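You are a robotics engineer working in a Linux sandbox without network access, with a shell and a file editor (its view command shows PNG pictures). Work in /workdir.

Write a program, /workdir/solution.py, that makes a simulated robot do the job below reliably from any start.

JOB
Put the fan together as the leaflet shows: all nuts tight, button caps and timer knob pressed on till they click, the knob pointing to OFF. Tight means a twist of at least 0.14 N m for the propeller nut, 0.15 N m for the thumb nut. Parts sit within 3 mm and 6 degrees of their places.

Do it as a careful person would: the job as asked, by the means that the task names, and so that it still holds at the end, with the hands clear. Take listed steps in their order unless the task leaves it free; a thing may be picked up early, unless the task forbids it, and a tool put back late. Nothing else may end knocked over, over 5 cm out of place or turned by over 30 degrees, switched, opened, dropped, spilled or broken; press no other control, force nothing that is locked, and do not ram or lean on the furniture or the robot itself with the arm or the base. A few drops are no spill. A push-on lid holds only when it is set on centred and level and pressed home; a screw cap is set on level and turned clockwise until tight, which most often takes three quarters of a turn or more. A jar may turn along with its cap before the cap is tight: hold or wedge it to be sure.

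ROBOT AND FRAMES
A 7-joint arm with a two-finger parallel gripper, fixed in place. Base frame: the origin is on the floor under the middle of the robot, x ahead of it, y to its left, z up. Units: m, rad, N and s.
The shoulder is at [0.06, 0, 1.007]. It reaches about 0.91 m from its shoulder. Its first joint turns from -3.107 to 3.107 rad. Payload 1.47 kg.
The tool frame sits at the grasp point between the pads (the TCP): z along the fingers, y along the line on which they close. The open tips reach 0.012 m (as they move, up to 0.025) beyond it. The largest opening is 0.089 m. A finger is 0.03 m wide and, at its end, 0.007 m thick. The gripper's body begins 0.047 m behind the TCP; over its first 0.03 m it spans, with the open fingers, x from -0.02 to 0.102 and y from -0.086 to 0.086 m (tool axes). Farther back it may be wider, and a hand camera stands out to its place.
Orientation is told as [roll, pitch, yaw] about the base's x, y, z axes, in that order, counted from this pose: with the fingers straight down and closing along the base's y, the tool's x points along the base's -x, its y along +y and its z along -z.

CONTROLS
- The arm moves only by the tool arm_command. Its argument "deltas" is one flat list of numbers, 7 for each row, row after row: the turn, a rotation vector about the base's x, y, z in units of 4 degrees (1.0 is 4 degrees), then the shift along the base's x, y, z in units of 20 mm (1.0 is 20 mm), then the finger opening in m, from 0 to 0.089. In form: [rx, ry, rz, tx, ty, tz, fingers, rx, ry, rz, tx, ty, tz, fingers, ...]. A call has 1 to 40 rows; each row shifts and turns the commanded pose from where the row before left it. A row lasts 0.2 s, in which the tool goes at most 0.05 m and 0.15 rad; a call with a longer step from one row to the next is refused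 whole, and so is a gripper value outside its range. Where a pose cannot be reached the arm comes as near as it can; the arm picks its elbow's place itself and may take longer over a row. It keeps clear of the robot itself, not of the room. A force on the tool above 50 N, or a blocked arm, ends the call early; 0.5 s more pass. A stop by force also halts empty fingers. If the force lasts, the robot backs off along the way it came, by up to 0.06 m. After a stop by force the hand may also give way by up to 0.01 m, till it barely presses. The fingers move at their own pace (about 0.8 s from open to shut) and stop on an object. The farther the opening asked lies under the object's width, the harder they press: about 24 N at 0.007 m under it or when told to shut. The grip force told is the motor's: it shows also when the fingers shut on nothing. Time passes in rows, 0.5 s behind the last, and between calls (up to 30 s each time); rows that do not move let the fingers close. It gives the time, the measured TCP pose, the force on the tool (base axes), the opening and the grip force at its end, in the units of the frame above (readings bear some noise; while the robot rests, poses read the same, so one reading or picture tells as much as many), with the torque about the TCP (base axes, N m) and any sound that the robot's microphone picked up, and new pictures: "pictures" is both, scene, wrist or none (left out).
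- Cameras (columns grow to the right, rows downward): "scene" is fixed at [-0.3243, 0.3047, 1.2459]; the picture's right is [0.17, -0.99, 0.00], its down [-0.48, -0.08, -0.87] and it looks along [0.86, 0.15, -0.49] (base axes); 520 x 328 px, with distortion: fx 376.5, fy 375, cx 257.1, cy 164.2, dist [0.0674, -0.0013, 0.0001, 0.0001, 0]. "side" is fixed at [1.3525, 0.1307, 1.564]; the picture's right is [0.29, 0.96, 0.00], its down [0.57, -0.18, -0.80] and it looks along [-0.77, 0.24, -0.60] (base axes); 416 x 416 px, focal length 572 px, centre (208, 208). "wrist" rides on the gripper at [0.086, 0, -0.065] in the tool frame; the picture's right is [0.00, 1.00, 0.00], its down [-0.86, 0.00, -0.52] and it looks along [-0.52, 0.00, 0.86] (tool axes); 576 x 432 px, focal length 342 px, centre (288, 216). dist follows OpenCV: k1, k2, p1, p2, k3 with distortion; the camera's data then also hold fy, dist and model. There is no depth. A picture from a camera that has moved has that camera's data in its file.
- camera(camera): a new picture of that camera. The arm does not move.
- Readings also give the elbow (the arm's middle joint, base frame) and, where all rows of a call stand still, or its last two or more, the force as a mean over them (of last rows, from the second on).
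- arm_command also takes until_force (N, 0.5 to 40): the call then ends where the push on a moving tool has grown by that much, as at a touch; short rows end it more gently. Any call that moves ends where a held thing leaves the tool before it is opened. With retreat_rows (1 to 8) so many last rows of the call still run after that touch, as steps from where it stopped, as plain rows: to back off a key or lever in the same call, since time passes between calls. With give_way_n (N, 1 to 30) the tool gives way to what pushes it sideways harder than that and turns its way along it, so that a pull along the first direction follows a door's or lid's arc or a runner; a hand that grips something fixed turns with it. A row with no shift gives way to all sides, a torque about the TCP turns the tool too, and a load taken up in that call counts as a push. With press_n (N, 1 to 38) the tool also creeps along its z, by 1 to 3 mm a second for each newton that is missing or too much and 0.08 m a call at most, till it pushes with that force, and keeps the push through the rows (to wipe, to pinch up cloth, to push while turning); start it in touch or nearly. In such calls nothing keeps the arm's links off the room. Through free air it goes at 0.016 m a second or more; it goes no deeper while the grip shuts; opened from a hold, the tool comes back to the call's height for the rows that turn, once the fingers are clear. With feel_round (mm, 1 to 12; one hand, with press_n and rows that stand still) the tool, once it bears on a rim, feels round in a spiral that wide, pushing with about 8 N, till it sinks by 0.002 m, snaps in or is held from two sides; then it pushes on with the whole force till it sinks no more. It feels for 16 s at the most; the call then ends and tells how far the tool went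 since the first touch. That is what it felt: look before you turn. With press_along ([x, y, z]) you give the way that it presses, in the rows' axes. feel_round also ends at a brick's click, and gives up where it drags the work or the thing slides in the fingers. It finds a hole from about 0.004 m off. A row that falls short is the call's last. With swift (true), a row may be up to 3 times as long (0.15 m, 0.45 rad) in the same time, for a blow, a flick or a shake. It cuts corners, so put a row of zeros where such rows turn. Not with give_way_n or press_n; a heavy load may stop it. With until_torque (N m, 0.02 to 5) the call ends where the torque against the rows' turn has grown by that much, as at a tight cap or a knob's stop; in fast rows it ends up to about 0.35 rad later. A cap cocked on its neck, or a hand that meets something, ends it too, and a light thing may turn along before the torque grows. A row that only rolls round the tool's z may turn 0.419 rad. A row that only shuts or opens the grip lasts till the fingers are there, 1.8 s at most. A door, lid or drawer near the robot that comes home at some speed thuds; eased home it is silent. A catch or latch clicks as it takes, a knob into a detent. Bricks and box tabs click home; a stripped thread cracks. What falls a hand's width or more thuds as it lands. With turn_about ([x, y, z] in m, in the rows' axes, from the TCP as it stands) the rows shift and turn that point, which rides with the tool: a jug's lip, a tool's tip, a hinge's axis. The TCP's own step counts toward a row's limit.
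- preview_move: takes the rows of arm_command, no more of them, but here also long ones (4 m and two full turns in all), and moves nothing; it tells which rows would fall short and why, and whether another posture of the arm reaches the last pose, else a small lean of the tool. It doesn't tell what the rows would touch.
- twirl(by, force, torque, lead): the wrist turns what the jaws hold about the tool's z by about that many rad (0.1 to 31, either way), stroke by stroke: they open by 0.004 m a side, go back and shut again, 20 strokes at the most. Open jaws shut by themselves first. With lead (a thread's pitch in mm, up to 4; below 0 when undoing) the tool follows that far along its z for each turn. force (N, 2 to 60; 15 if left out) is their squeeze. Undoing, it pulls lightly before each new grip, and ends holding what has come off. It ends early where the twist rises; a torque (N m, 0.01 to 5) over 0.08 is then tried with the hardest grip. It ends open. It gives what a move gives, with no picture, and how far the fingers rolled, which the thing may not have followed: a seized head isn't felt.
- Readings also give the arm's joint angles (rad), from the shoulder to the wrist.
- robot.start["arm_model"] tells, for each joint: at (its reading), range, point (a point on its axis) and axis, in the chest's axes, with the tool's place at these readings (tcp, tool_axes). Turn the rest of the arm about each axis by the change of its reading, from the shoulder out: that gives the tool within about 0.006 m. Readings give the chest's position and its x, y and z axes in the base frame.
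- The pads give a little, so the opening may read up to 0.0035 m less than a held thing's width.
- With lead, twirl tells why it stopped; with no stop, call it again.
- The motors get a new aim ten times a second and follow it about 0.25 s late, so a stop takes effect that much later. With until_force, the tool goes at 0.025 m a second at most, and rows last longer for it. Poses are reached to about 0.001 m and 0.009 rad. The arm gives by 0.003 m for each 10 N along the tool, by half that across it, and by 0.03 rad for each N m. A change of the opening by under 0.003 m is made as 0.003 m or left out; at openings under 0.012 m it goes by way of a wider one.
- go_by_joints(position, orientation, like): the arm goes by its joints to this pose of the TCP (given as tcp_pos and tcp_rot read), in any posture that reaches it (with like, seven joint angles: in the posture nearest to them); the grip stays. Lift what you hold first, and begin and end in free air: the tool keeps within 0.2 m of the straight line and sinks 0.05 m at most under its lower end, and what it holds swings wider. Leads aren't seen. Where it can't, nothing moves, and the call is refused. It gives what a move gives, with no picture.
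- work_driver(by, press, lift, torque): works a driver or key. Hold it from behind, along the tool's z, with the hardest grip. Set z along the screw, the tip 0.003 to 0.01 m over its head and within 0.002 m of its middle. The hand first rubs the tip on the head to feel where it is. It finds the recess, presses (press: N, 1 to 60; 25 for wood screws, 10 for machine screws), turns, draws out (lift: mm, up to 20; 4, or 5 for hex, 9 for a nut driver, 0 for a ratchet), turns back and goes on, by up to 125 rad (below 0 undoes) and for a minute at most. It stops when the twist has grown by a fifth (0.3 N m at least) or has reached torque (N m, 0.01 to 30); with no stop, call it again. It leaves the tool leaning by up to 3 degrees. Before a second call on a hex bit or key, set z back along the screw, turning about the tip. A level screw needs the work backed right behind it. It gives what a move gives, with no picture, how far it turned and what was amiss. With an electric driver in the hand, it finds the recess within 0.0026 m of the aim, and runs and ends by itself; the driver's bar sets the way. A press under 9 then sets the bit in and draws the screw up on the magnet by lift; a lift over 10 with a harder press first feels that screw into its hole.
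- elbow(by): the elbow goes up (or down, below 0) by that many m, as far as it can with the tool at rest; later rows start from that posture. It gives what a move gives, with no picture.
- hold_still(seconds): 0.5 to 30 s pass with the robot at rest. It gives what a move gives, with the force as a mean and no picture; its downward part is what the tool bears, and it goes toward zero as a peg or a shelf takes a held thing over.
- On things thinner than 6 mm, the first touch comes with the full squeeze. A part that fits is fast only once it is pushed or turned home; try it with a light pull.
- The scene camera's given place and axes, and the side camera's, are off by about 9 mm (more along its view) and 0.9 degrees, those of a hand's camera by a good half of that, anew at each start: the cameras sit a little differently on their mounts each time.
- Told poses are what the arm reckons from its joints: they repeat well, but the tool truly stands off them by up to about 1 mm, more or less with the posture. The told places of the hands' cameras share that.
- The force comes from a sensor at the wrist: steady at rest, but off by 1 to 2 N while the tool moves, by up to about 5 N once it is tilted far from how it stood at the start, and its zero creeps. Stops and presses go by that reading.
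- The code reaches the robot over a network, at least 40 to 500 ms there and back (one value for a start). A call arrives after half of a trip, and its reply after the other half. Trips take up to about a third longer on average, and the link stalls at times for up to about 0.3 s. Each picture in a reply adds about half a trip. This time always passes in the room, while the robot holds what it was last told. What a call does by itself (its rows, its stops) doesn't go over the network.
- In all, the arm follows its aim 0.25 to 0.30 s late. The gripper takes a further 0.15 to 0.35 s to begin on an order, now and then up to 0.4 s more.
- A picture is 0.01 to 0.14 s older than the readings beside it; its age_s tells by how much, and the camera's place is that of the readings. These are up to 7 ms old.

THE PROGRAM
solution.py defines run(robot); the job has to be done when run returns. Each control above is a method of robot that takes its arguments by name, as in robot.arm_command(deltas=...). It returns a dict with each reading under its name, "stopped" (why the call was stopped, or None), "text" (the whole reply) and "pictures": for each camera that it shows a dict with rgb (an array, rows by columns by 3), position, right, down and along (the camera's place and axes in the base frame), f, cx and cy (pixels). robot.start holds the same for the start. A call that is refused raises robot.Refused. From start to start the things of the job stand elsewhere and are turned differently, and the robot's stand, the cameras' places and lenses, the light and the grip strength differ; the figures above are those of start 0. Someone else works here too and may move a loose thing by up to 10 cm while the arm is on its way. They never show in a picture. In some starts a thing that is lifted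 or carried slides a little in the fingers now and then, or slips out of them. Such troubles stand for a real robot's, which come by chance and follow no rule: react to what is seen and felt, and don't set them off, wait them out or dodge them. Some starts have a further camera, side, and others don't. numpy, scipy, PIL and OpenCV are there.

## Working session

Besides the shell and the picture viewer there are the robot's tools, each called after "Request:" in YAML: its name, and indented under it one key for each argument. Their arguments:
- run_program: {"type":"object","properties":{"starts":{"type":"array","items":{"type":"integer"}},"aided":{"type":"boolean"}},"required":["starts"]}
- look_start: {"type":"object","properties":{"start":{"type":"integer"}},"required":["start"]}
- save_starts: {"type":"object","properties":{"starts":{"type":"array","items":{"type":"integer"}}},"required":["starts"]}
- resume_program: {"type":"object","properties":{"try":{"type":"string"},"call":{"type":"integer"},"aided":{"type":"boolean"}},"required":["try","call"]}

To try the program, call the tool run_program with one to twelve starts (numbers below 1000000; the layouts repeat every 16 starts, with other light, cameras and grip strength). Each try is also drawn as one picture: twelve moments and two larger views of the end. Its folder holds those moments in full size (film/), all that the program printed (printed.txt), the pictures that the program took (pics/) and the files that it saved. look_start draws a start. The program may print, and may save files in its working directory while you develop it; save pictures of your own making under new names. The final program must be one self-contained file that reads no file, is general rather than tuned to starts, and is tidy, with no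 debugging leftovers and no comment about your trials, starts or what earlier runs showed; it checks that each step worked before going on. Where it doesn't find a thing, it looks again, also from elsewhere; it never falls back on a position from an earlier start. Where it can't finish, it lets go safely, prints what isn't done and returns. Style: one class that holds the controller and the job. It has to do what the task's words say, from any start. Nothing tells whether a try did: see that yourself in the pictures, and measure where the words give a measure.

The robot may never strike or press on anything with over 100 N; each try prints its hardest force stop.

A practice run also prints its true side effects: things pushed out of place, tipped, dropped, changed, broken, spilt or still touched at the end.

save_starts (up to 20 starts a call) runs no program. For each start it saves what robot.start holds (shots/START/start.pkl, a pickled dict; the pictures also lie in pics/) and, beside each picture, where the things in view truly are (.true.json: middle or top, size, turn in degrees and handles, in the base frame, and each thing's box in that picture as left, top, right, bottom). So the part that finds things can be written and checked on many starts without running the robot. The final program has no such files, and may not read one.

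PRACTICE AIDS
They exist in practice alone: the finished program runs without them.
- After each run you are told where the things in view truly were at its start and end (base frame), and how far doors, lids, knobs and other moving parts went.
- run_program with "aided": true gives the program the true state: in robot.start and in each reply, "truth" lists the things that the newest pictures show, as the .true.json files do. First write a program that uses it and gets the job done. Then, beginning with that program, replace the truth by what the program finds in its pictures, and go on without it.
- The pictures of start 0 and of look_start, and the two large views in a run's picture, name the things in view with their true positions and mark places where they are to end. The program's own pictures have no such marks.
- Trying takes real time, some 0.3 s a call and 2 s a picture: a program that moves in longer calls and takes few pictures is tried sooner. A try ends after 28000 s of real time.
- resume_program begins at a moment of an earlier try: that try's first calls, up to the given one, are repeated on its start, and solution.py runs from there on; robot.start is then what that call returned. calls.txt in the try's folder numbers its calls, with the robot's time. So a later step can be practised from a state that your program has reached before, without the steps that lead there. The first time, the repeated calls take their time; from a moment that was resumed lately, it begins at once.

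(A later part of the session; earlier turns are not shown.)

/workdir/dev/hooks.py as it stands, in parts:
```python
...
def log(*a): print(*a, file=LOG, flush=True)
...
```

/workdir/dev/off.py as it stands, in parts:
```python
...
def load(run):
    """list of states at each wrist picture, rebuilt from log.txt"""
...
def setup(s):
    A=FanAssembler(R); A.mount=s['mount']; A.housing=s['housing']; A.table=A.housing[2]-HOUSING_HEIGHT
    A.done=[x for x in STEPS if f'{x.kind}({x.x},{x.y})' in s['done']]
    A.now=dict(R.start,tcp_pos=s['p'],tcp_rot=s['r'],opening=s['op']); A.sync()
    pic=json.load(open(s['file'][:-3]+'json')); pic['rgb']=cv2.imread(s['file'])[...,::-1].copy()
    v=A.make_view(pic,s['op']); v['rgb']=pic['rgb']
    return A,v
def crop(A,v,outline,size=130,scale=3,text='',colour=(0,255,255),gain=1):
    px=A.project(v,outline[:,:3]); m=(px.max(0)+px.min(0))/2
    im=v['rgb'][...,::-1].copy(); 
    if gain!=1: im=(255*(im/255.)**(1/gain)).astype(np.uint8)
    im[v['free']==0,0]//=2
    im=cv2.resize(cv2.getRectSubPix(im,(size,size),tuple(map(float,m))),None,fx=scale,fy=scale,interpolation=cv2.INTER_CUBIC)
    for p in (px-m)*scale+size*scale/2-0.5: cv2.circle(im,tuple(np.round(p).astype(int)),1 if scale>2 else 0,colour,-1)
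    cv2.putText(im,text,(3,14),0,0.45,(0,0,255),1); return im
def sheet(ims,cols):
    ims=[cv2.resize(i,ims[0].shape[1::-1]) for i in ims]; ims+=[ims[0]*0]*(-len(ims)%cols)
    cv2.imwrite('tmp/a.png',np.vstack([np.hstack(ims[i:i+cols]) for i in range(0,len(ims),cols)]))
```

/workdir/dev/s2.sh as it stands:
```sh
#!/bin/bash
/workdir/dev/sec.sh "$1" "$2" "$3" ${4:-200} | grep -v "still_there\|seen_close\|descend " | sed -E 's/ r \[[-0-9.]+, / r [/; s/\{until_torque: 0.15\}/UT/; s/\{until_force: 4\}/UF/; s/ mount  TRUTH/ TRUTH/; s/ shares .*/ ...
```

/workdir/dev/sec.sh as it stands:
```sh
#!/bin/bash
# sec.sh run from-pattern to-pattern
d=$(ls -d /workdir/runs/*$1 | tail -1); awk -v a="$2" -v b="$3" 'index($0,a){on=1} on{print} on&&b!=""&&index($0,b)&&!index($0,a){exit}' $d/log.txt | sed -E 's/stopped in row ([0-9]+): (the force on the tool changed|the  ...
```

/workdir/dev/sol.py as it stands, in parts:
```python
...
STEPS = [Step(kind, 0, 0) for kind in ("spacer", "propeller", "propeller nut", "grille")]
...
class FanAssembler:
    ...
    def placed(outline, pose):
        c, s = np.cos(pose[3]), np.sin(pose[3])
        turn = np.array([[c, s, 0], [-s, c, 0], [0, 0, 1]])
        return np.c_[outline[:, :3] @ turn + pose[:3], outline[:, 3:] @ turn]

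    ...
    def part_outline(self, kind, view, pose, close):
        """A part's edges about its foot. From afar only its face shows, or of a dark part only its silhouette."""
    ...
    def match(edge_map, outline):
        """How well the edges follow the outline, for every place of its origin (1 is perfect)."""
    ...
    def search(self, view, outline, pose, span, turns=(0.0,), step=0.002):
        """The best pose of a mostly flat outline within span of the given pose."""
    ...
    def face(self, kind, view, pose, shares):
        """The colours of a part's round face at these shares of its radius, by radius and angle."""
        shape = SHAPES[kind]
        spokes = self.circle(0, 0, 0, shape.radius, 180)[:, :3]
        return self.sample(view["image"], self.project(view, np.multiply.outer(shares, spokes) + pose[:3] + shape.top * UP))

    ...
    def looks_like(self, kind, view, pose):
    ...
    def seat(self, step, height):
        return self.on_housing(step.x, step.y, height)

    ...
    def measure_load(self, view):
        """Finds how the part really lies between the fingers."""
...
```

```bash
cd /workdir && cat > tmp/v.py <<'EOF'
exec(open('dev/off.py').read())
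ims=[]
for run,ns,st in [('029_start33',(233,235,237),STEPS[5]),('029_start43',(168,176),STEPS[4])]:
    S=load(run)
    for n in ns:
        if n not in S: n=max(k for k in S if k<n)
        s=S[n]; A,v=setup(s); m=re.match(r'<< track_housing  \w+ (\[.*?\])',s['next']); 
        if m: A.housing=np.array(eval(m[1]))
        pose=np.r_[A.seat(st,0.005),0]
        o=A.placed(A.part_outline('thumb nut',v,pose,True),pose)
        print(n,s['next'][:150],A.looks_like('thumb nut',v,pose),np.median(A.face('thumb nut',v,pose,(0.08,0.6,0.82)),axis=1))
        ims.append(crop(A,v,o,size=80,scale=4,text=f'{run[4:]} {n}',gain=1.2))
        if n==168 or 160<n<170: cv2.imwrite('tmp/b.png',v['rgb'][...,::-1])
sheet(ims,5)
EOF
python tmp/v.py; dev/s2.sh 029_start43 "<< pick  None {'kind': 'thumb nut" "!! do_step" 190 | sed -n '1,60p'
```

```text
233 << track_housing  True [0.2836, 0.6656, 0.8054, 0.0031] mount  TRUTH [0.312, 0.665] z 0.74 yaw 0.0 tilt 0 shares [0.38, 0.8, 0.82, 0.9, 0.9] False [[238.5189 237.644  237.2117]
 [ 89.5701  88.8827  87.8859]
 [ 87.4218  86.5242  85.3077]]
235 << track_housing  True [0.2839, 0.6655, 0.8054, 0.0019] mount  TRUTH [0.312, 0.665] z 0.74 yaw 0.0 tilt 0 shares [0.52, 0.39, 0.3, 0.84, 0.84] False [[248.7359 248.5907 248.5323]
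 [118.4857 117.4325 116.5205]
 [117.8988 116.5934 115.4679]]
237 << track_housing  True [0.2839, 0.6655, 0.8054, 0.0021] mount  TRUTH [0.312, 0.665] z 0.74 yaw 0.0 tilt 0 shares [0.43, 0.38, 0.36, 0.86, 0.86] False [[238.3035 237.7894 237.5031]
 [109.9771 108.9278 107.8581]
 [108.1143 107.7309 106.3639]]
167 << track_housing  False [0.3334, 0.5658, 0.8058, -0.0057] mount  TRUTH [0.358, 0.572] z 0.74 yaw 4.0 tilt 0 shares [0.23, 0.75, 0.75, 0.21, 0.53] True [[ 1.7611  2.1407  1.3478]
 [43.9454 44.2912 42.3532]
 [43.9975 43.8218 42.1654]]
176 << track_housing  True [0.3296, 0.5711, 0.8058, 0.0544] mount  TRUTH [0.358, 0.572] z 0.74 yaw 4.0 tilt 0 shares [0.82, 0.84, 0.84, 0.7, 0.7] True [[ 2.8102  3.0864  2.4056]
 [27.5734 28.555  26.8998]
 [30.8671 31.4876 29.0634]]
<< pick  None {kind: thumb nut, offset: [-0.0004, -0.0, -0.0359], lean: 0.0, turn: -1.0566}
  #119 259.3 21  p [0.2621, 0.4952, 0.9212] r [-0.003, 0.438] F [0.0, 0.4, 0.4] T 0.0 op 0.0248 25.3  
<< measure_load  None {kind: thumb nut, offset: [0.0003, -0.0001, -0.0359], lean: -0.0, turn: -1.0566} foot [0.2619, 0.4952, 0.8853] yaw 144.6 TRUTH [0.263, 0.495] z 0.885 yaw -111.0 tilt 0 
<< track_housing  True [0.3334, 0.5658, 0.8058, -0.0057] TRUTH [0.362, 0.565] z 0.74 yaw 0.0 tilt 0
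  #121 262.6 3 UF p [0.2621, 0.4957, 0.8673] r [0.0, 0.44] F [0.0, 0.6, 0.1] T 0.0 op 0.0248 24.8  
  #122 264.1 2 UF p [0.2628, 0.4952, 0.8583] r [0.0, 0.44] F [0.4, 0.1, 0.6] T 0.0 op 0.0248 25.4 STOP r2 the force on the tool changed
  #123 281.8 8 {press_n: 10, feel_round: 4} p [0.265, 0.4846, 0.8492] r [-0.005, 0.431] F [-3.7, 2.3, 9.2] T 0.02 op 0.0248 25.1  the tool went since the first touch: [0.0021, -0.0102
>> start_thread [thumb nut(-0.071,-0.071)] t 281.8
  #124 289.9 37 {press_n: 4} p [0.265, 0.4845, 0.8483] r [0.002, 1.934] F [-2.4, 5.0, 4.5] T 0.02 op 0.0248 24.2  
<< start_thread  None 
  #125 291.8 2  p [0.265, 0.4845, 0.8483] r [0.002, 1.932] F [0.2, 0.7, 0.1] T 0.0 op 0.0356 0.1  
>> screw_down [thumb nut(-0.071,-0.071), 0.0066, 0.0] t 291.8
  #126 296.5 15  p [0.2668, 0.4878, 0.8447] r [0.012, 0.428] F [3.8, -5.7, 2.7] T 0.01 op 0.0228 28.0  
  #127 299.8 13 UT p [0.2615, 0.4933, 0.8438] r [0.0, 1.923] F [-0.8, 4.0, 0.1] T 0.01 op 0.0228 27.3  
  #128 305.9 15  p [0.2637, 0.4917, 0.8437] r [0.003, 0.428] F [-0.3, 3.6, 0.1] T -0.02 op 0.0231 27.4  
  #129 309.1 13 UT p [0.2621, 0.4919, 0.8429] r [0.003, 1.909] F [-2.6, 2.9, 0.0] T 0.02 op 0.0231 27.1  
  #130 314.1 15  p [0.2652, 0.4888, 0.8434] r [0.009, 0.426] F [1.0, -3.9, 1.5] T 0.01 op 0.0248 23.0  
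  #131 315.4 13 UT p [0.2636, 0.4883, 0.8432] r [0.007, 0.045] F [-2.4, -0.8, 0.5] T -0.01 op 0.0238 26.2 STOP r4 the torque grew
>> tighten [thumb nut(-0.071,-0.071), [0.262, 0.4952, 0.8111], [-1.2168, -1.1168, -1.0168, -0.9168, -0.8168, -0.7168, -0.6168, -0.5168, -0.4168, -0.3168, -0.2168, -0.1168, -0.0168, 0.0832, 0
  #132 318.8 4  p [0.2674, 0.4922, 0.8471] r [-0.004, 0.435] F [3.7, -4.1, 1.4] T 0.05 op 0.0228 27.2  
  #133 319.6 1  p [0.2666, 0.4926, 0.8472] r [-0.001, 0.34] F [3.4, -2.6, 0.6] T 0.05 op 0.0228 27.8  
<< twist  0.047 
  #134 320.4 1  p [0.266, 0.4929, 0.8473] r [-0.002, 0.241] F [2.8, -3.5, 0.9] T 0.06 op 0.0228 27.3  
<< twist  0.0526 
  #135 321.3 1  p [0.2662, 0.4922, 0.8471] r [-0.002, 0.14] F [2.7, -4.5, 1.6] T 0.06 op 0.0228 28.0  
<< twist  0.0494 
  #136 322.1 1  p [0.2662, 0.4917, 0.8471] r [-0.002, 0.04] F [2.4, -5.4, 2.2] T 0.07 op 0.0228 27.5  
<< twist  0.0559 
  #137 322.9 1  p [0.2651, 0.4921, 0.8469] r [-0.002, -0.059] F [2.1, -4.2, 1.2] T 0.06 op 0.0228 27.2  
<< twist  0.0536 
  #138 323.8 1  p [0.2652, 0.4915, 0.8469] r [0.0, -0.16] F [1.5, -6.2, 2.1] T 0.07 op 0.0228 27.6  
<< twist  0.0559 
  #139 324.6 1  p [0.2642, 0.4924, 0.8469] r [0.001, -0.257] F [0.3, -4.7, 1.7] T 0.04 op 0.0228 27.1  
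<< twist  0.0307 
  #140 325.4 1  p [0.264, 0.4917, 0.8469] r [0.002, -0.36] F [-0.3, -6.5, 2.6] T 0.07 op 0.0228 27.7  
<< twist  0.0562 
  #141 326.2 1  p [0.2634, 0.4925, 0.847] r [0.001, -0.459] F [-2.3, -5.6, 2.9] T 0.04 op 0.0228 27.2  
<< twist  0.0262 
  #142 327.1 1  p [0.2629, 0.4929, 0.8469] r [0.002, -0.555] F [-2.1, -6.4, 2.9] T 0.04 op 0.0228 27.1  
<< twist  0.0296 
  #143 327.9 1  p [0.2626, 0.4921, 0.8471] r [0.002, -0.66] F [-2.3, -5.7, 2.4] T 0.06 op 0.0228 27.2  
<< twist  0.0497 
  #144 328.7 1  p [0.262, 0.4927, 0.8469] r [0.0, -0.756] F [-2.7, -5.3, 2.4] T 0.06 op 0.0231 28.2  
<< twist  0.0534 
  #145 329.5 1  p [0.2614, 0.4921, 0.8469] r [-0.002, -0.857] F [-3.0, -6.7, 3.2] T 0.08 op 0.0231 27.1  
<< twist  0.075 
  #146 330.4 1  p [0.261, 0.4918, 0.8469] r [-0.002, -0.95] F [-5.1, -7.3, 4.2] T 0.1 op 0.0231 27.1  
<< twist  0.0902 
  #147 331.2 1  p [0.2605, 0.4924, 0.847] r [-0.004, -1.053] F [-4.5, -6.8, 3.7] T 0.08 op 0.0231 27.5  
<< twist  0.0779 
  #148 332.0 1  p [0.26, 0.4937, 0.8468] r [-0.003, -1.15] F [-5.3, -5.8, 3.4] T 0.08 op 0.0231 27.8  
<< twist  0.0839 
<< tighten  False 
  #149 336.3 7  p [0.2616, 0.4975, 0.8483] r [0.0, 0.443] F [-1.5, 4.6, 0.3] T -0.03 op 0.0231 27.6  
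  #150 340.0 13 UT p [0.2628, 0.4973, 0.8473] r [-0.009, 1.925] F [-1.1, 6.3, 0.2] T 0.03 op 0.0231 27.2  
  #151 346.1 15  p [0.2639, 0.4937, 0.8463] r [-0.005, 0.438] F [2.0, -1.2, 0.7] T -0.02 op 0.0231 27.9  
  #152 349.3 13 UT p [0.264, 0.4938, 0.8455] r [-0.002, 1.922] F [3.1, -0.2, 0.1] T 0.01 op 0.0231 27.2  
  #153 354.7 15  p [0.2637, 0.4938, 0.846] r [0.002, 0.442] F [0.4, -3.8, 1.8] T -0.01 op 0.0241 27.3  
  #154 358.0 13 UT p [0.2634, 0.4943, 0.8453] r [0.002, 1.916] F [1.2, -1.7, 0.2] T 0.02 op 0.0231 25.8  
  #155 363.7 15  p [0.2631, 0.495, 0.8469] r [-0.002, 0.443] F [0.0, 1.1, 0.4] T 0.02 op 0.0241 27.4  
```

View /workdir/tmp/a.png

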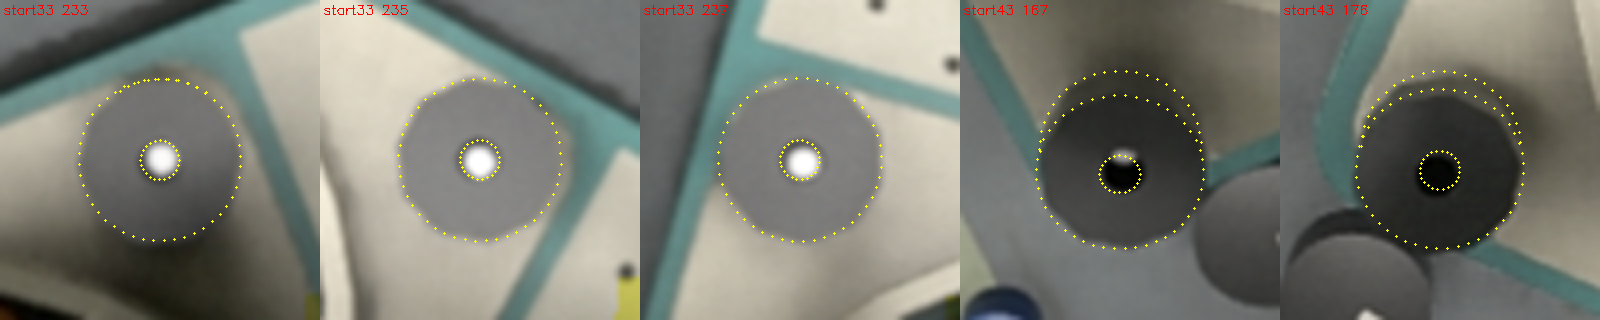

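```bash
cd /workdir && cat > dev/stat.py <<'EOF'
import re,glob,sys,numpy as np,collections
for d in sorted(sum((glob.glob(f'runs/{p}_start*') for p in sys.argv[1:]),[])):
    L=open(d+'/log.txt').read().split('\n'); out=[]; feel=[]; moved=0; o=None; dz=0; kind=''
    for i,l in enumerate(L):
        if l.startswith('>> do_step'): kind=l.split("'")[1].split('(')[0]
        if l.startswith('<< pick'): o=np.array(eval(re.search(r"'offset': (\[.*?\])",l)[1]))
        if l.startswith('<< calibrate'): dz=eval(re.search(r'(\[.*?\])',l)[1])[2]-0.8055
        m=re.search(r"<< measure_load.*'offset': (\[.*?\]).*foot (\[.*?\]).*TRUTH (\[.*?\]) z (\S+) yaw \S+ tilt (\S+)",l)
        if m:
            e=(np.array(eval(m[1]))-o)*1000; z=(float(m[4])+dz-eval(m[2])[2])*1000; xy=np.linalg.norm(np.array(eval(m[2]))[:2]-eval(m[3]))*1000
            if abs(e).max()>1.7 or abs(z)>1.6 or float(m[5])>1: out.append(f'{kind} d{e.round(1).tolist()} z{z:.1f} xy{xy:.1f} tilt{m[5]}')
        if 'feel_round' in l:
            t=float(l.split()[1]); t0=[float(x.split()[1]) for x in L[max(i-4,0):i] if re.match(r'  #\d+ \d',x)][-1]; feel.append(f'{kind[:7]}:{t-t0:.0f}')
        if l.startswith('<< still_there') and '] False' in l or l.startswith('<< seen_close') and '] False' in l: moved+=1
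    print(d[5:],'unseen',moved,'feel',' '.join(feel),'|','; '.join(out))
EOF
python dev/stat.py 028 029; grep -h "heard" runs/02[89]*/log.txt | grep -v snap | cut -c1-200
```

```text
028_start16 unseen 2 feel propell:9 thumb n:3 thumb n:4 thumb n:5 | thumb nut d[-1.8, 0.1, 0.0] z1.0 xy2.1 tilt1
028_start17 unseen 1 feel  | 
028_start18 unseen 0 feel thumb n:7 | thumb nut d[-1.9, 0.3, 0.0] z2.9 xy3.0 tilt0
028_start24 unseen 0 feel thumb n:6 | 
029_start33 unseen 2 feel spacer:9 thumb n:17 thumb n:18 | thumb nut d[0.7, -0.1, -0.4] z-75.2 xy1.0 tilt0
029_start35 unseen 0 feel spacer:11 thumb n:3 | 
029_start36 unseen 2 feel propell:3 thumb n:3 thumb n:18 thumb n:3 knob:6 | 
029_start37 unseen 0 feel spacer:6 thumb n:6 thumb n:18 | thumb nut d[-1.3, -0.4, 0.0] z0.0 xy1.8 tilt2
029_start39 unseen 2 feel propell:11 thumb n:18 thumb n:3 thumb n:4 red cap:4 | 
029_start40 unseen 2 feel propell:8 thumb n:6 | 
029_start43 unseen 0 feel thumb n:18 thumb n:17 thumb n:17 | 
029_start47 unseen 2 feel spacer:10 thumb n:3 thumb n:4 | thumb nut d[-2.5, 0.3, 0.0] z2.6 xy2.8 tilt1
```

```bash
cd /workdir; ls; ls dev; wc -l dev/sol.py; sed -n 1,330p dev/sol.py
```

```text
__pycache__
dev
pics
runs
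shots
solution.py
start0
tmp
arc.py
ba0.py
ba1.py
ba2.py
base.py
build.sh
collect.py
crops.py
hooks.py
log.sh
mont.py
off.py
p1.py
p2.py
p3.py
p4.py
s2.sh
sec.sh
sol.py
stat.py
t1.py
t2.py
t3.py
t4.py
t5.py
t6.py
t7.py
vis.py
vis2.py
977 dev/sol.py
"""Puts the fan together in the leaflet's order.

Everything is located with the hand camera, by fitting outlines of known size to the edges in its
pictures. The hand's orientation is a heading (the way its camera stands out from the fingers) and
a lean (finger tips towards the camera's side). Hand axes: x to the camera, z up the fingers.
A part's "foot" is the middle of its underside. Units: m, rad, N.
"""

from collections import namedtuple

import cv2
import numpy as np
from scipy.optimize import least_squares
from scipy.spatial.transform import Rotation

# Looks: radius and height of the round face, its bore, lower rims (radius, height), colour, and the share of the
# outline that must be seen. Then the room taken up.
Shape = namedtuple("Shape", "radius top bore rims colour proof girth height")
SHAPES = {
    "spacer": Shape(0.0110, 0.0100, 0.0045, [(0.0110, 0)], "dark", 0.6, 0.011, 0.010),
    "propeller": Shape(0.0180, 0.0200, 0.0044, [], "orange", 0.75, 0.068, 0.020),
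    "propeller nut": Shape(0.0134, 0.0120, 0, [(0.0140, 0.0004)], "plain", 0.75, 0.014, 0.016),
    "grille": Shape(0.0198, 0.0280, 0, [], "plain", 0.6, 0.020, 0.035),
    "thumb nut": Shape(0.0121, 0.0220, 0.0029, [(0.0121, 0.0118), (0.0070, 0)], "dark", 0.57, 0.013, 0.022),
    "blue cap": Shape(0.0095, 0.0133, 0, [(0.0095, 0)], "blue", 0.7, 0.010, 0.015),
    "white cap": Shape(0.0095, 0.0133, 0, [(0.0095, 0)], "plain", 0.75, 0.010, 0.015),
    "red cap": Shape(0.0095, 0.0133, 0, [(0.0095, 0)], "red", 0.7, 0.010, 0.015),
    "knob": Shape(0.0163, 0.0170, 0, [(0.0163, 0.0003)], "dark", 0.6, 0.017, 0.018),
    "lamp's smoke cap": Shape(0.0208, 0.0140, 0, [], "plain", 0.6, 0.022, 0.028),
    "lamp's filler cap": Shape(0.0126, 0.0140, 0, [], "brass", 0.6, 0.014, 0.017),
    "lamp's chimney": Shape(0.0290, 0.0400, 0, [], "plain", 0.6, 0.034, 0.127),
}
# Ranges of (red - blue) and (green - the mean of red and blue), as shares of the brightness.
COLOURS = {
    "plain": ((-0.35, 0.45), (-0.12, 0.25)),
    "dark": ((-0.35, 0.45), (-0.12, 0.25)),
    "blue": ((-3.0, -0.5), (-0.5, 0.1)),
    "red": ((0.6, 3.0), (-1.5, -0.3)),
    "orange": ((0.35, 3.0), (-0.28, 0.13)),
    "brass": ((0.6, 3.0), (0.13, 0.5)),
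}
# Handling: width in the fingers, how far over its foot the finger tips stay, the foot's height over the
# housing's top when just set on and when home, and the thread's pitch.
Fitting = namedtuple("Fitting", "width tips on home pitch")
CAP = Fitting(0.019, 0.005, 0.005, 0.004, 0)
FITTINGS = {
    "spacer": Fitting(0.022, 0.0022, -0.037, -0.037, 0),
    "propeller": Fitting(0.036, 0.0135, -0.027, -0.027, 0),
    "propeller nut": Fitting(0.028, 0.004, 0.001, -0.007, 0.00125),
    "grille": Fitting(0.040, 0.016, 0.0, 0.0, 0),
    "thumb nut": Fitting(0.024, 0.011, 0.010, 0.005, 0.0008),
    "blue cap": CAP,
    "white cap": CAP,
    "red cap": CAP,
    "knob": Fitting(0.033, 0.005, 0.005, 0.004, 0),
}
# The leaflet's steps, with places in the housing's frame: origin on the shaft, x towards the panel.
Step = namedtuple("Step", "kind x y")
STEPS = [Step(kind, 0, 0) for kind in ("spacer", "propeller", "propeller nut", "grille")]
STEPS += [Step("thumb nut", x * 0.071, y * 0.071) for x, y in ((-1, -1), (1, 1), (1, -1), (-1, 1))]
STEPS += [Step("blue cap", 0.116, -0.068), Step("white cap", 0.116, -0.033), Step("red cap", 0.116, 0.002),
          Step("knob", 0.116, 0.052)]
OFF = np.pi / 2
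HOUSING_HEIGHT = 0.0655
TABLE_HEIGHT = 0.74
TRAVEL_HEIGHT = 0.145
TIGHT = 0.20
TRIES = 3

CAMERA = np.array([0.086, 0, 0.065])
CAMERA_AXES = np.array([[0, -1, 0], [-0.8556, 0, 0.5176], [-0.5176, 0, -0.8556]]).T
CAMERA_TILT = 0.544
FINGER_ROOM = 0.012
LEANS = (0.0, 0.1, 0.15, 0.2, 0.28, 0.36, 0.44, 0.52, 0.6, 0.68)
SWINGS = np.arange(-24, 25) * 0.1
UP = np.array([0.0, 0.0, 1.0])


class FanAssembler:
    """The controller and the job. A step that fails raises RuntimeError and is then tried afresh."""

    def __init__(self, robot):
        self.robot = robot
        self.now = robot.start
        self.shoulder = np.add(self.now["chest position"], self.now["arm_model"]["point"][1])
        self.grip = 0.089
        self.sync()
        self.mount = np.zeros(6)
        self.table = TABLE_HEIGHT
        self.housing = None
        self.things = []
        self.done = []
        self.load = None
        self.clicked = False
        self.blocked = []
        self.surveys = 0

    # ------------------------------------------------------------------ the hand

    @staticmethod
    def wrap(angle, period=2 * np.pi):
        return (angle + period / 2) % period - period / 2

    @staticmethod
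    def hand_axes(heading, lean):
        return Rotation.from_euler("ZY", (heading, -lean)).as_matrix()

    @staticmethod
    def tip_length(opening):
        return np.sqrt(0.055 ** 2 - ((opening - 0.018) / 2) ** 2) - 0.030

    def finger_points(self, opening):
        profile = ((0, 0), (0.007, 0), (0.013, 0.01), (0.013, 0.04), (0.025, 0.05), (0.038, 0.061))
        return np.array([(x, opening / 2 + y, z - self.tip_length(opening))
                         for x in (-0.015, 0, 0.015) for y, z in profile])

    def hand_points(self, opening):
        """Points on the underside of fingers, knuckles, body, camera and wrist."""
        body = [(x, y, 0.047) for x in (-0.02, 0.03) for y in (0, 0.026, 0.052)]
        body += [(x, opening / 2 + 0.05, 0.047) for x in (-0.015, 0.015)]
        body += [(x, 0.015, 0.063) for x in (0.05, 0.08, 0.11)]
        body += [(-0.055, 0, 0.083), (-0.055, 0.018, 0.083), (-0.04, 0.035, 0.12), (0, 0.05, 0.12)]
        side = np.vstack([self.finger_points(opening), body])
        return np.vstack([side, side * [1, -1, 1]])

    def foot_in_hand(self, kind, lean):
        """Where a part's foot lies when it is gripped as planned. A leaning hand grips by its low corner."""
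        fitting = FITTINGS[kind]
        back = min(0.02 * lean, 0.008)
        depth = fitting.tips + (0.015 - back) * np.sin(lean)
        return np.array([-back, 0, -self.tip_length(fitting.width)]) - depth * self.hand_axes(0, lean)[2]

    def outward(self, point):
        return np.arctan2(point[1] - self.shoulder[1], point[0] - self.shoulder[0])

    def spare_reach(self, tcp, axes):
        wrist = (tcp - self.shoulder) @ axes + 0.247 * UP
        return 0.649 - np.hypot(wrist[2], np.hypot(wrist[0], wrist[1]) - 0.076)

    # -------------------------------------------------------------------- moving

    def measured(self):
        turn = Rotation.from_euler("xyz", self.now["tcp_rot"]).as_matrix()
        return np.array(self.now["tcp_pos"], float), turn * [-1, -1, 1]

    def sync(self):
        """Takes the measured pose as the one from which the next rows start."""
        self.tcp, self.axes = self.measured()
        rough = self.outward(self.tcp) - self.now["joint angles"][6]
        self.heading = rough + self.wrap(np.arctan2(self.axes[1, 0], self.axes[0, 0]) - rough)
        self.lean = np.arcsin(self.axes[2, 0])

    def where(self, offset):
        tcp, axes = self.measured()
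        return tcp + axes @ offset

    def pause(self, count=1, grip=None):
        self.grip = self.grip if grip is None else grip
        return [[0] * 6 + [self.grip]] * count

    def path(self, offset, point, heading=None, lean=None):
        """Rows that take the hand's point at offset straight to point, while heading and lean change evenly."""
        start = np.r_[self.tcp + self.axes @ offset, self.heading, self.lean]
        end = np.r_[point, self.heading if heading is None else heading, self.lean if lean is None else lean]
        way, angle = np.linalg.norm((end - start)[:3]), np.linalg.norm((end - start)[3:])
        rolls = way + np.abs(offset[:2]).sum() + abs(end[4]) + np.abs(self.axes[:2, 2]).sum() < 1e-6
        count = max(1, angle / (0.41 if rolls else 0.13), (way + angle * np.linalg.norm(offset)) / 0.047)
        rows = []
        for pose in np.linspace(start, end, int(np.ceil(count)) + 1)[1:]:
            axes = self.hand_axes(*pose[3:])
            tcp = pose[:3] - axes @ offset
            turn = Rotation.from_matrix(axes @ self.axes.T).as_rotvec()
            rows.append([*turn / np.radians(4), *(tcp - self.tcp) / 0.02, self.grip])
            self.tcp, self.axes = tcp, axes
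        self.heading, self.lean = end[3:]
        return rows

    def send(self, rows, **options):
        """Runs the rows and tells whether they were stopped."""
        for first in range(0, len(rows), 40):
            self.now = self.robot.arm_command(deltas=np.ravel(rows[first:first + 40]).astype(float).tolist(), **options)
            self.clicked |= "snap" in self.now["text"]
            if self.now["stopped"] or "out of reach" in self.now["text"] or "press_n" in options:
                self.sync()
                break
        return bool(self.now["stopped"])

        self.send(self.pause(2, max(opening, 0.0)))

    def rise(self):
        """Straight up, till the fingers and their load pass over everything on the table."""
        lowest = self.load["offset"] if self.load else np.array([-0.015, 0, -0.025])
        point = self.tcp + self.axes @ lowest
        if point[2] < self.table + TRAVEL_HEIGHT - 0.012:
            self.send(self.path(lowest, np.r_[point[:2], self.table + TRAVEL_HEIGHT]))

    def travel(self, offset, point, heading, lean):
        self.rise()
        for _ in range(3):
            if self.send(self.path(offset, point, heading, lean) + self.pause()):
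                raise RuntimeError("the arm was stopped on its way")
            if np.linalg.norm(self.measured()[0] + self.hand_axes(heading, lean) @ offset - point) < 0.005:
                break

    def hover(self, offset, point, heading, lean):
        self.travel(offset, np.r_[point[:2], self.table + TRAVEL_HEIGHT], heading, lean)

    def descend(self, offset, point, heading=None, lean=None):
        """Lines up over point and goes down to it, or to the first touch. Gives the height left over."""
        over = np.r_[point[:2], (self.tcp + self.axes @ offset)[2]]
        self.send(self.path(offset, over, heading, lean) + self.path(offset, point), until_force=4)
        return self.where(offset)[2] - point[2]

    def press(self, force, **options):
        self.send(self.pause(8), press_n=force, press_along=[0, 0, -1], **options)

    # ------------------------------------------------------------------ outlines

    @staticmethod
    def circle(x, y, z, radius, count):
        """An outline has a row for each point: its place and its tangent."""
        angles = (np.arange(count) + 0.5) * 2 * np.pi / count
        c, s, one = np.cos(angles), np.sin(angles), np.ones(count)
        return np.c_[x + radius * c, y + radius * s, z * one, -s, c, 0 * one]

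    @staticmethod
    def line(start, end, z, count):
        start, end = np.r_[start, z], np.r_[end, z]
        points = start + np.linspace(0.03, 0.97, count)[:, None] * (end - start)
        return np.c_[points, np.tile((end - start) / np.linalg.norm(end - start), (count, 1))]

    @staticmethod
    def placed(outline, pose):
        c, s = np.cos(pose[3]), np.sin(pose[3])
        turn = np.array([[c, s, 0], [-s, c, 0], [0, 0, 1]])
        return np.c_[outline[:, :3] @ turn + pose[:3], outline[:, 3:] @ turn]

    def housing_outline(self):
        corners = [(0.090, -0.085), (0.142, -0.085), (0.142, 0.085), (0.090, 0.085)]
        pieces = [self.line(corners[i - 1], corners[i], 0.0006, 14 if i % 2 else 40) for i in range(4)]
        pieces += [self.circle(0.116 + 0.0215 * np.cos(a), 0.052 + 0.0215 * np.sin(a), 0.0006, 0.0015, 6)
                   for a in np.arange(8) * np.pi / 4]
        pieces += [self.line((-0.075, y), (0.085, y), 0, 24) for y in (-0.09, 0.09)]
        pieces.append(self.line((-0.09, -0.075), (-0.09, 0.075), 0, 24))
        covered = any(step.kind == "grille" for step in self.done)
        return np.vstack(pieces + [self.grille_outline() if covered else self.circle(0, 0, 0, 0.0737, 72)])

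    def grille_outline(self):
        side = np.vstack([self.line((-0.07, 0.085), (0.07, 0.085), 0.004, 20),
                          self.circle(0.071, 0.071, 0.004, 0.0035, 12)])
        return np.vstack([self.placed(side, (0, 0, 0, k * np.pi / 2)) for k in range(4)]
                         + [self.circle(0, 0, 0.028, 0.0198, 32)])

    def part_outline(self, kind, view, pose, close):
        """A part's edges about its foot. From afar only its face shows, or of a dark part only its silhouette."""
        if kind == "grille":
            return self.grille_outline()
        shape = SHAPES[kind]
        eye = (view["origin"] - pose[:3]) @ self.hand_axes(pose[3], 0)
        face = self.circle(0, 0, shape.top, shape.radius, 48)
        if shape.colour == "dark" and not close:
            face = face[face[:, :2] @ eye[:2] < shape.radius ** 2]
        pieces = [face] + ([self.circle(0, 0, shape.top, shape.bore, 24)] if shape.bore else [])
        above = [(shape.radius, shape.top)]
        for radius, height in shape.rims if close or shape.colour == "dark" else []:
            rim = self.circle(0, 0, height, radius, 48)
            for girth, level in above:
                crossing = rim[:, :3] + (eye - rim[:, :3]) * (level - height) / (eye[2] - height)
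                rim = rim[np.linalg.norm(crossing[:, :2], axis=1) > girth]
            pieces.append(rim)
            above.append((radius, height))
        return np.vstack(pieces)

    # ------------------------------------------------------------------ pictures

    def look(self):
        self.sync()
        return self.make_view(self.robot.camera(camera="wrist")["pictures"]["wrist"], self.now["opening"])

    def look_at(self, point, heading, lean, distance):
        self.travel(CAMERA + distance * CAMERA_AXES[:, 2], point, heading, lean)
        return self.look()

    def make_view(self, picture, opening):
        image = cv2.GaussianBlur(picture["rgb"].astype(np.float32), (0, 0), 0.7)
        view = dict(image=image, f=picture["f"], middle=np.array([picture["cx"], picture["cy"]]),
                    grain=max(np.median(np.linalg.norm(image[:, 1:] - image[:, :-1], axis=2)), 0.5),
                    origin=np.array(picture["position"], float), free=np.zeros(image.shape[:2], np.uint8),
                    axes=np.array([picture["right"], picture["down"], picture["along"]], float).T)
        view["free"][3:-3, 3:-3] = 1
        finger = np.vstack([self.finger_points(opening - 0.005), [(0.015, opening / 2 - 0.0025, 0.04)]])
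        for side in (-1, 1):
            points = (finger * [1.05, side, 1.04] - CAMERA) @ CAMERA_AXES @ view["axes"].T + view["origin"]
            self.hide(view, self.project(view, points))
        return view

    @staticmethod
    def hide(view, pixels):
        cv2.fillConvexPoly(view["free"], cv2.convexHull(np.clip(pixels, -2e4, 2e4).astype(np.int32)), 0)

    def camera_pose(self, view, mount=None):
        mount = self.mount if mount is None else mount
        return view["origin"] + view["axes"] @ mount[:3], view["axes"] @ cv2.Rodrigues(mount[3:])[0]

    def project(self, view, points, mount=None):
        origin, axes = self.camera_pose(view, mount)
        local = (points - origin) @ axes
        return local[..., :2] / np.maximum(local[..., 2:], 1e-3) * view["f"] + view["middle"]

    @staticmethod
    def sample(image, pixels):
        pixels = np.clip(pixels, -10, 4000).astype(np.float32)
        if pixels.ndim == 2:
            return cv2.remap(image, pixels[None], None, cv2.INTER_LINEAR)[0]
        return cv2.remap(image, pixels, None, cv2.INTER_LINEAR)

    def edge_map(self, view, centre, half, step):
        """Edge directions (as doubled angles) on the level plane round centre, as if seen from above."""
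        ticks = np.arange(-round(half / step), round(half / step) + 1) * step
        grid = np.dstack([*np.meshgrid(ticks, ticks), np.zeros((len(ticks),) * 2)]) + centre
        pixels = self.project(view, grid)
        shrink = step * view["f"] / np.linalg.norm(view["origin"] - centre)
        image = self.sample(cv2.GaussianBlur(view["image"], (0, 0), 0.5 * shrink) if shrink > 1.3 else view["image"], pixels)
        gx, gy = (cv2.Sobel(image, cv2.CV_32F, *order, scale=1 / 8) for order in ((1, 0), (0, 1)))
        xx, yy, xy = (gx * gx).sum(2), (gy * gy).sum(2), (gx * gy).sum(2)
        weight = self.sample(view["free"], pixels) / (xx + yy + np.float32(1.5 * view["grain"]) ** 2)
        return dict(grid=grid, step=step, cos=(xx - yy) * weight, sin=2 * xy * weight)

    @staticmethod
```

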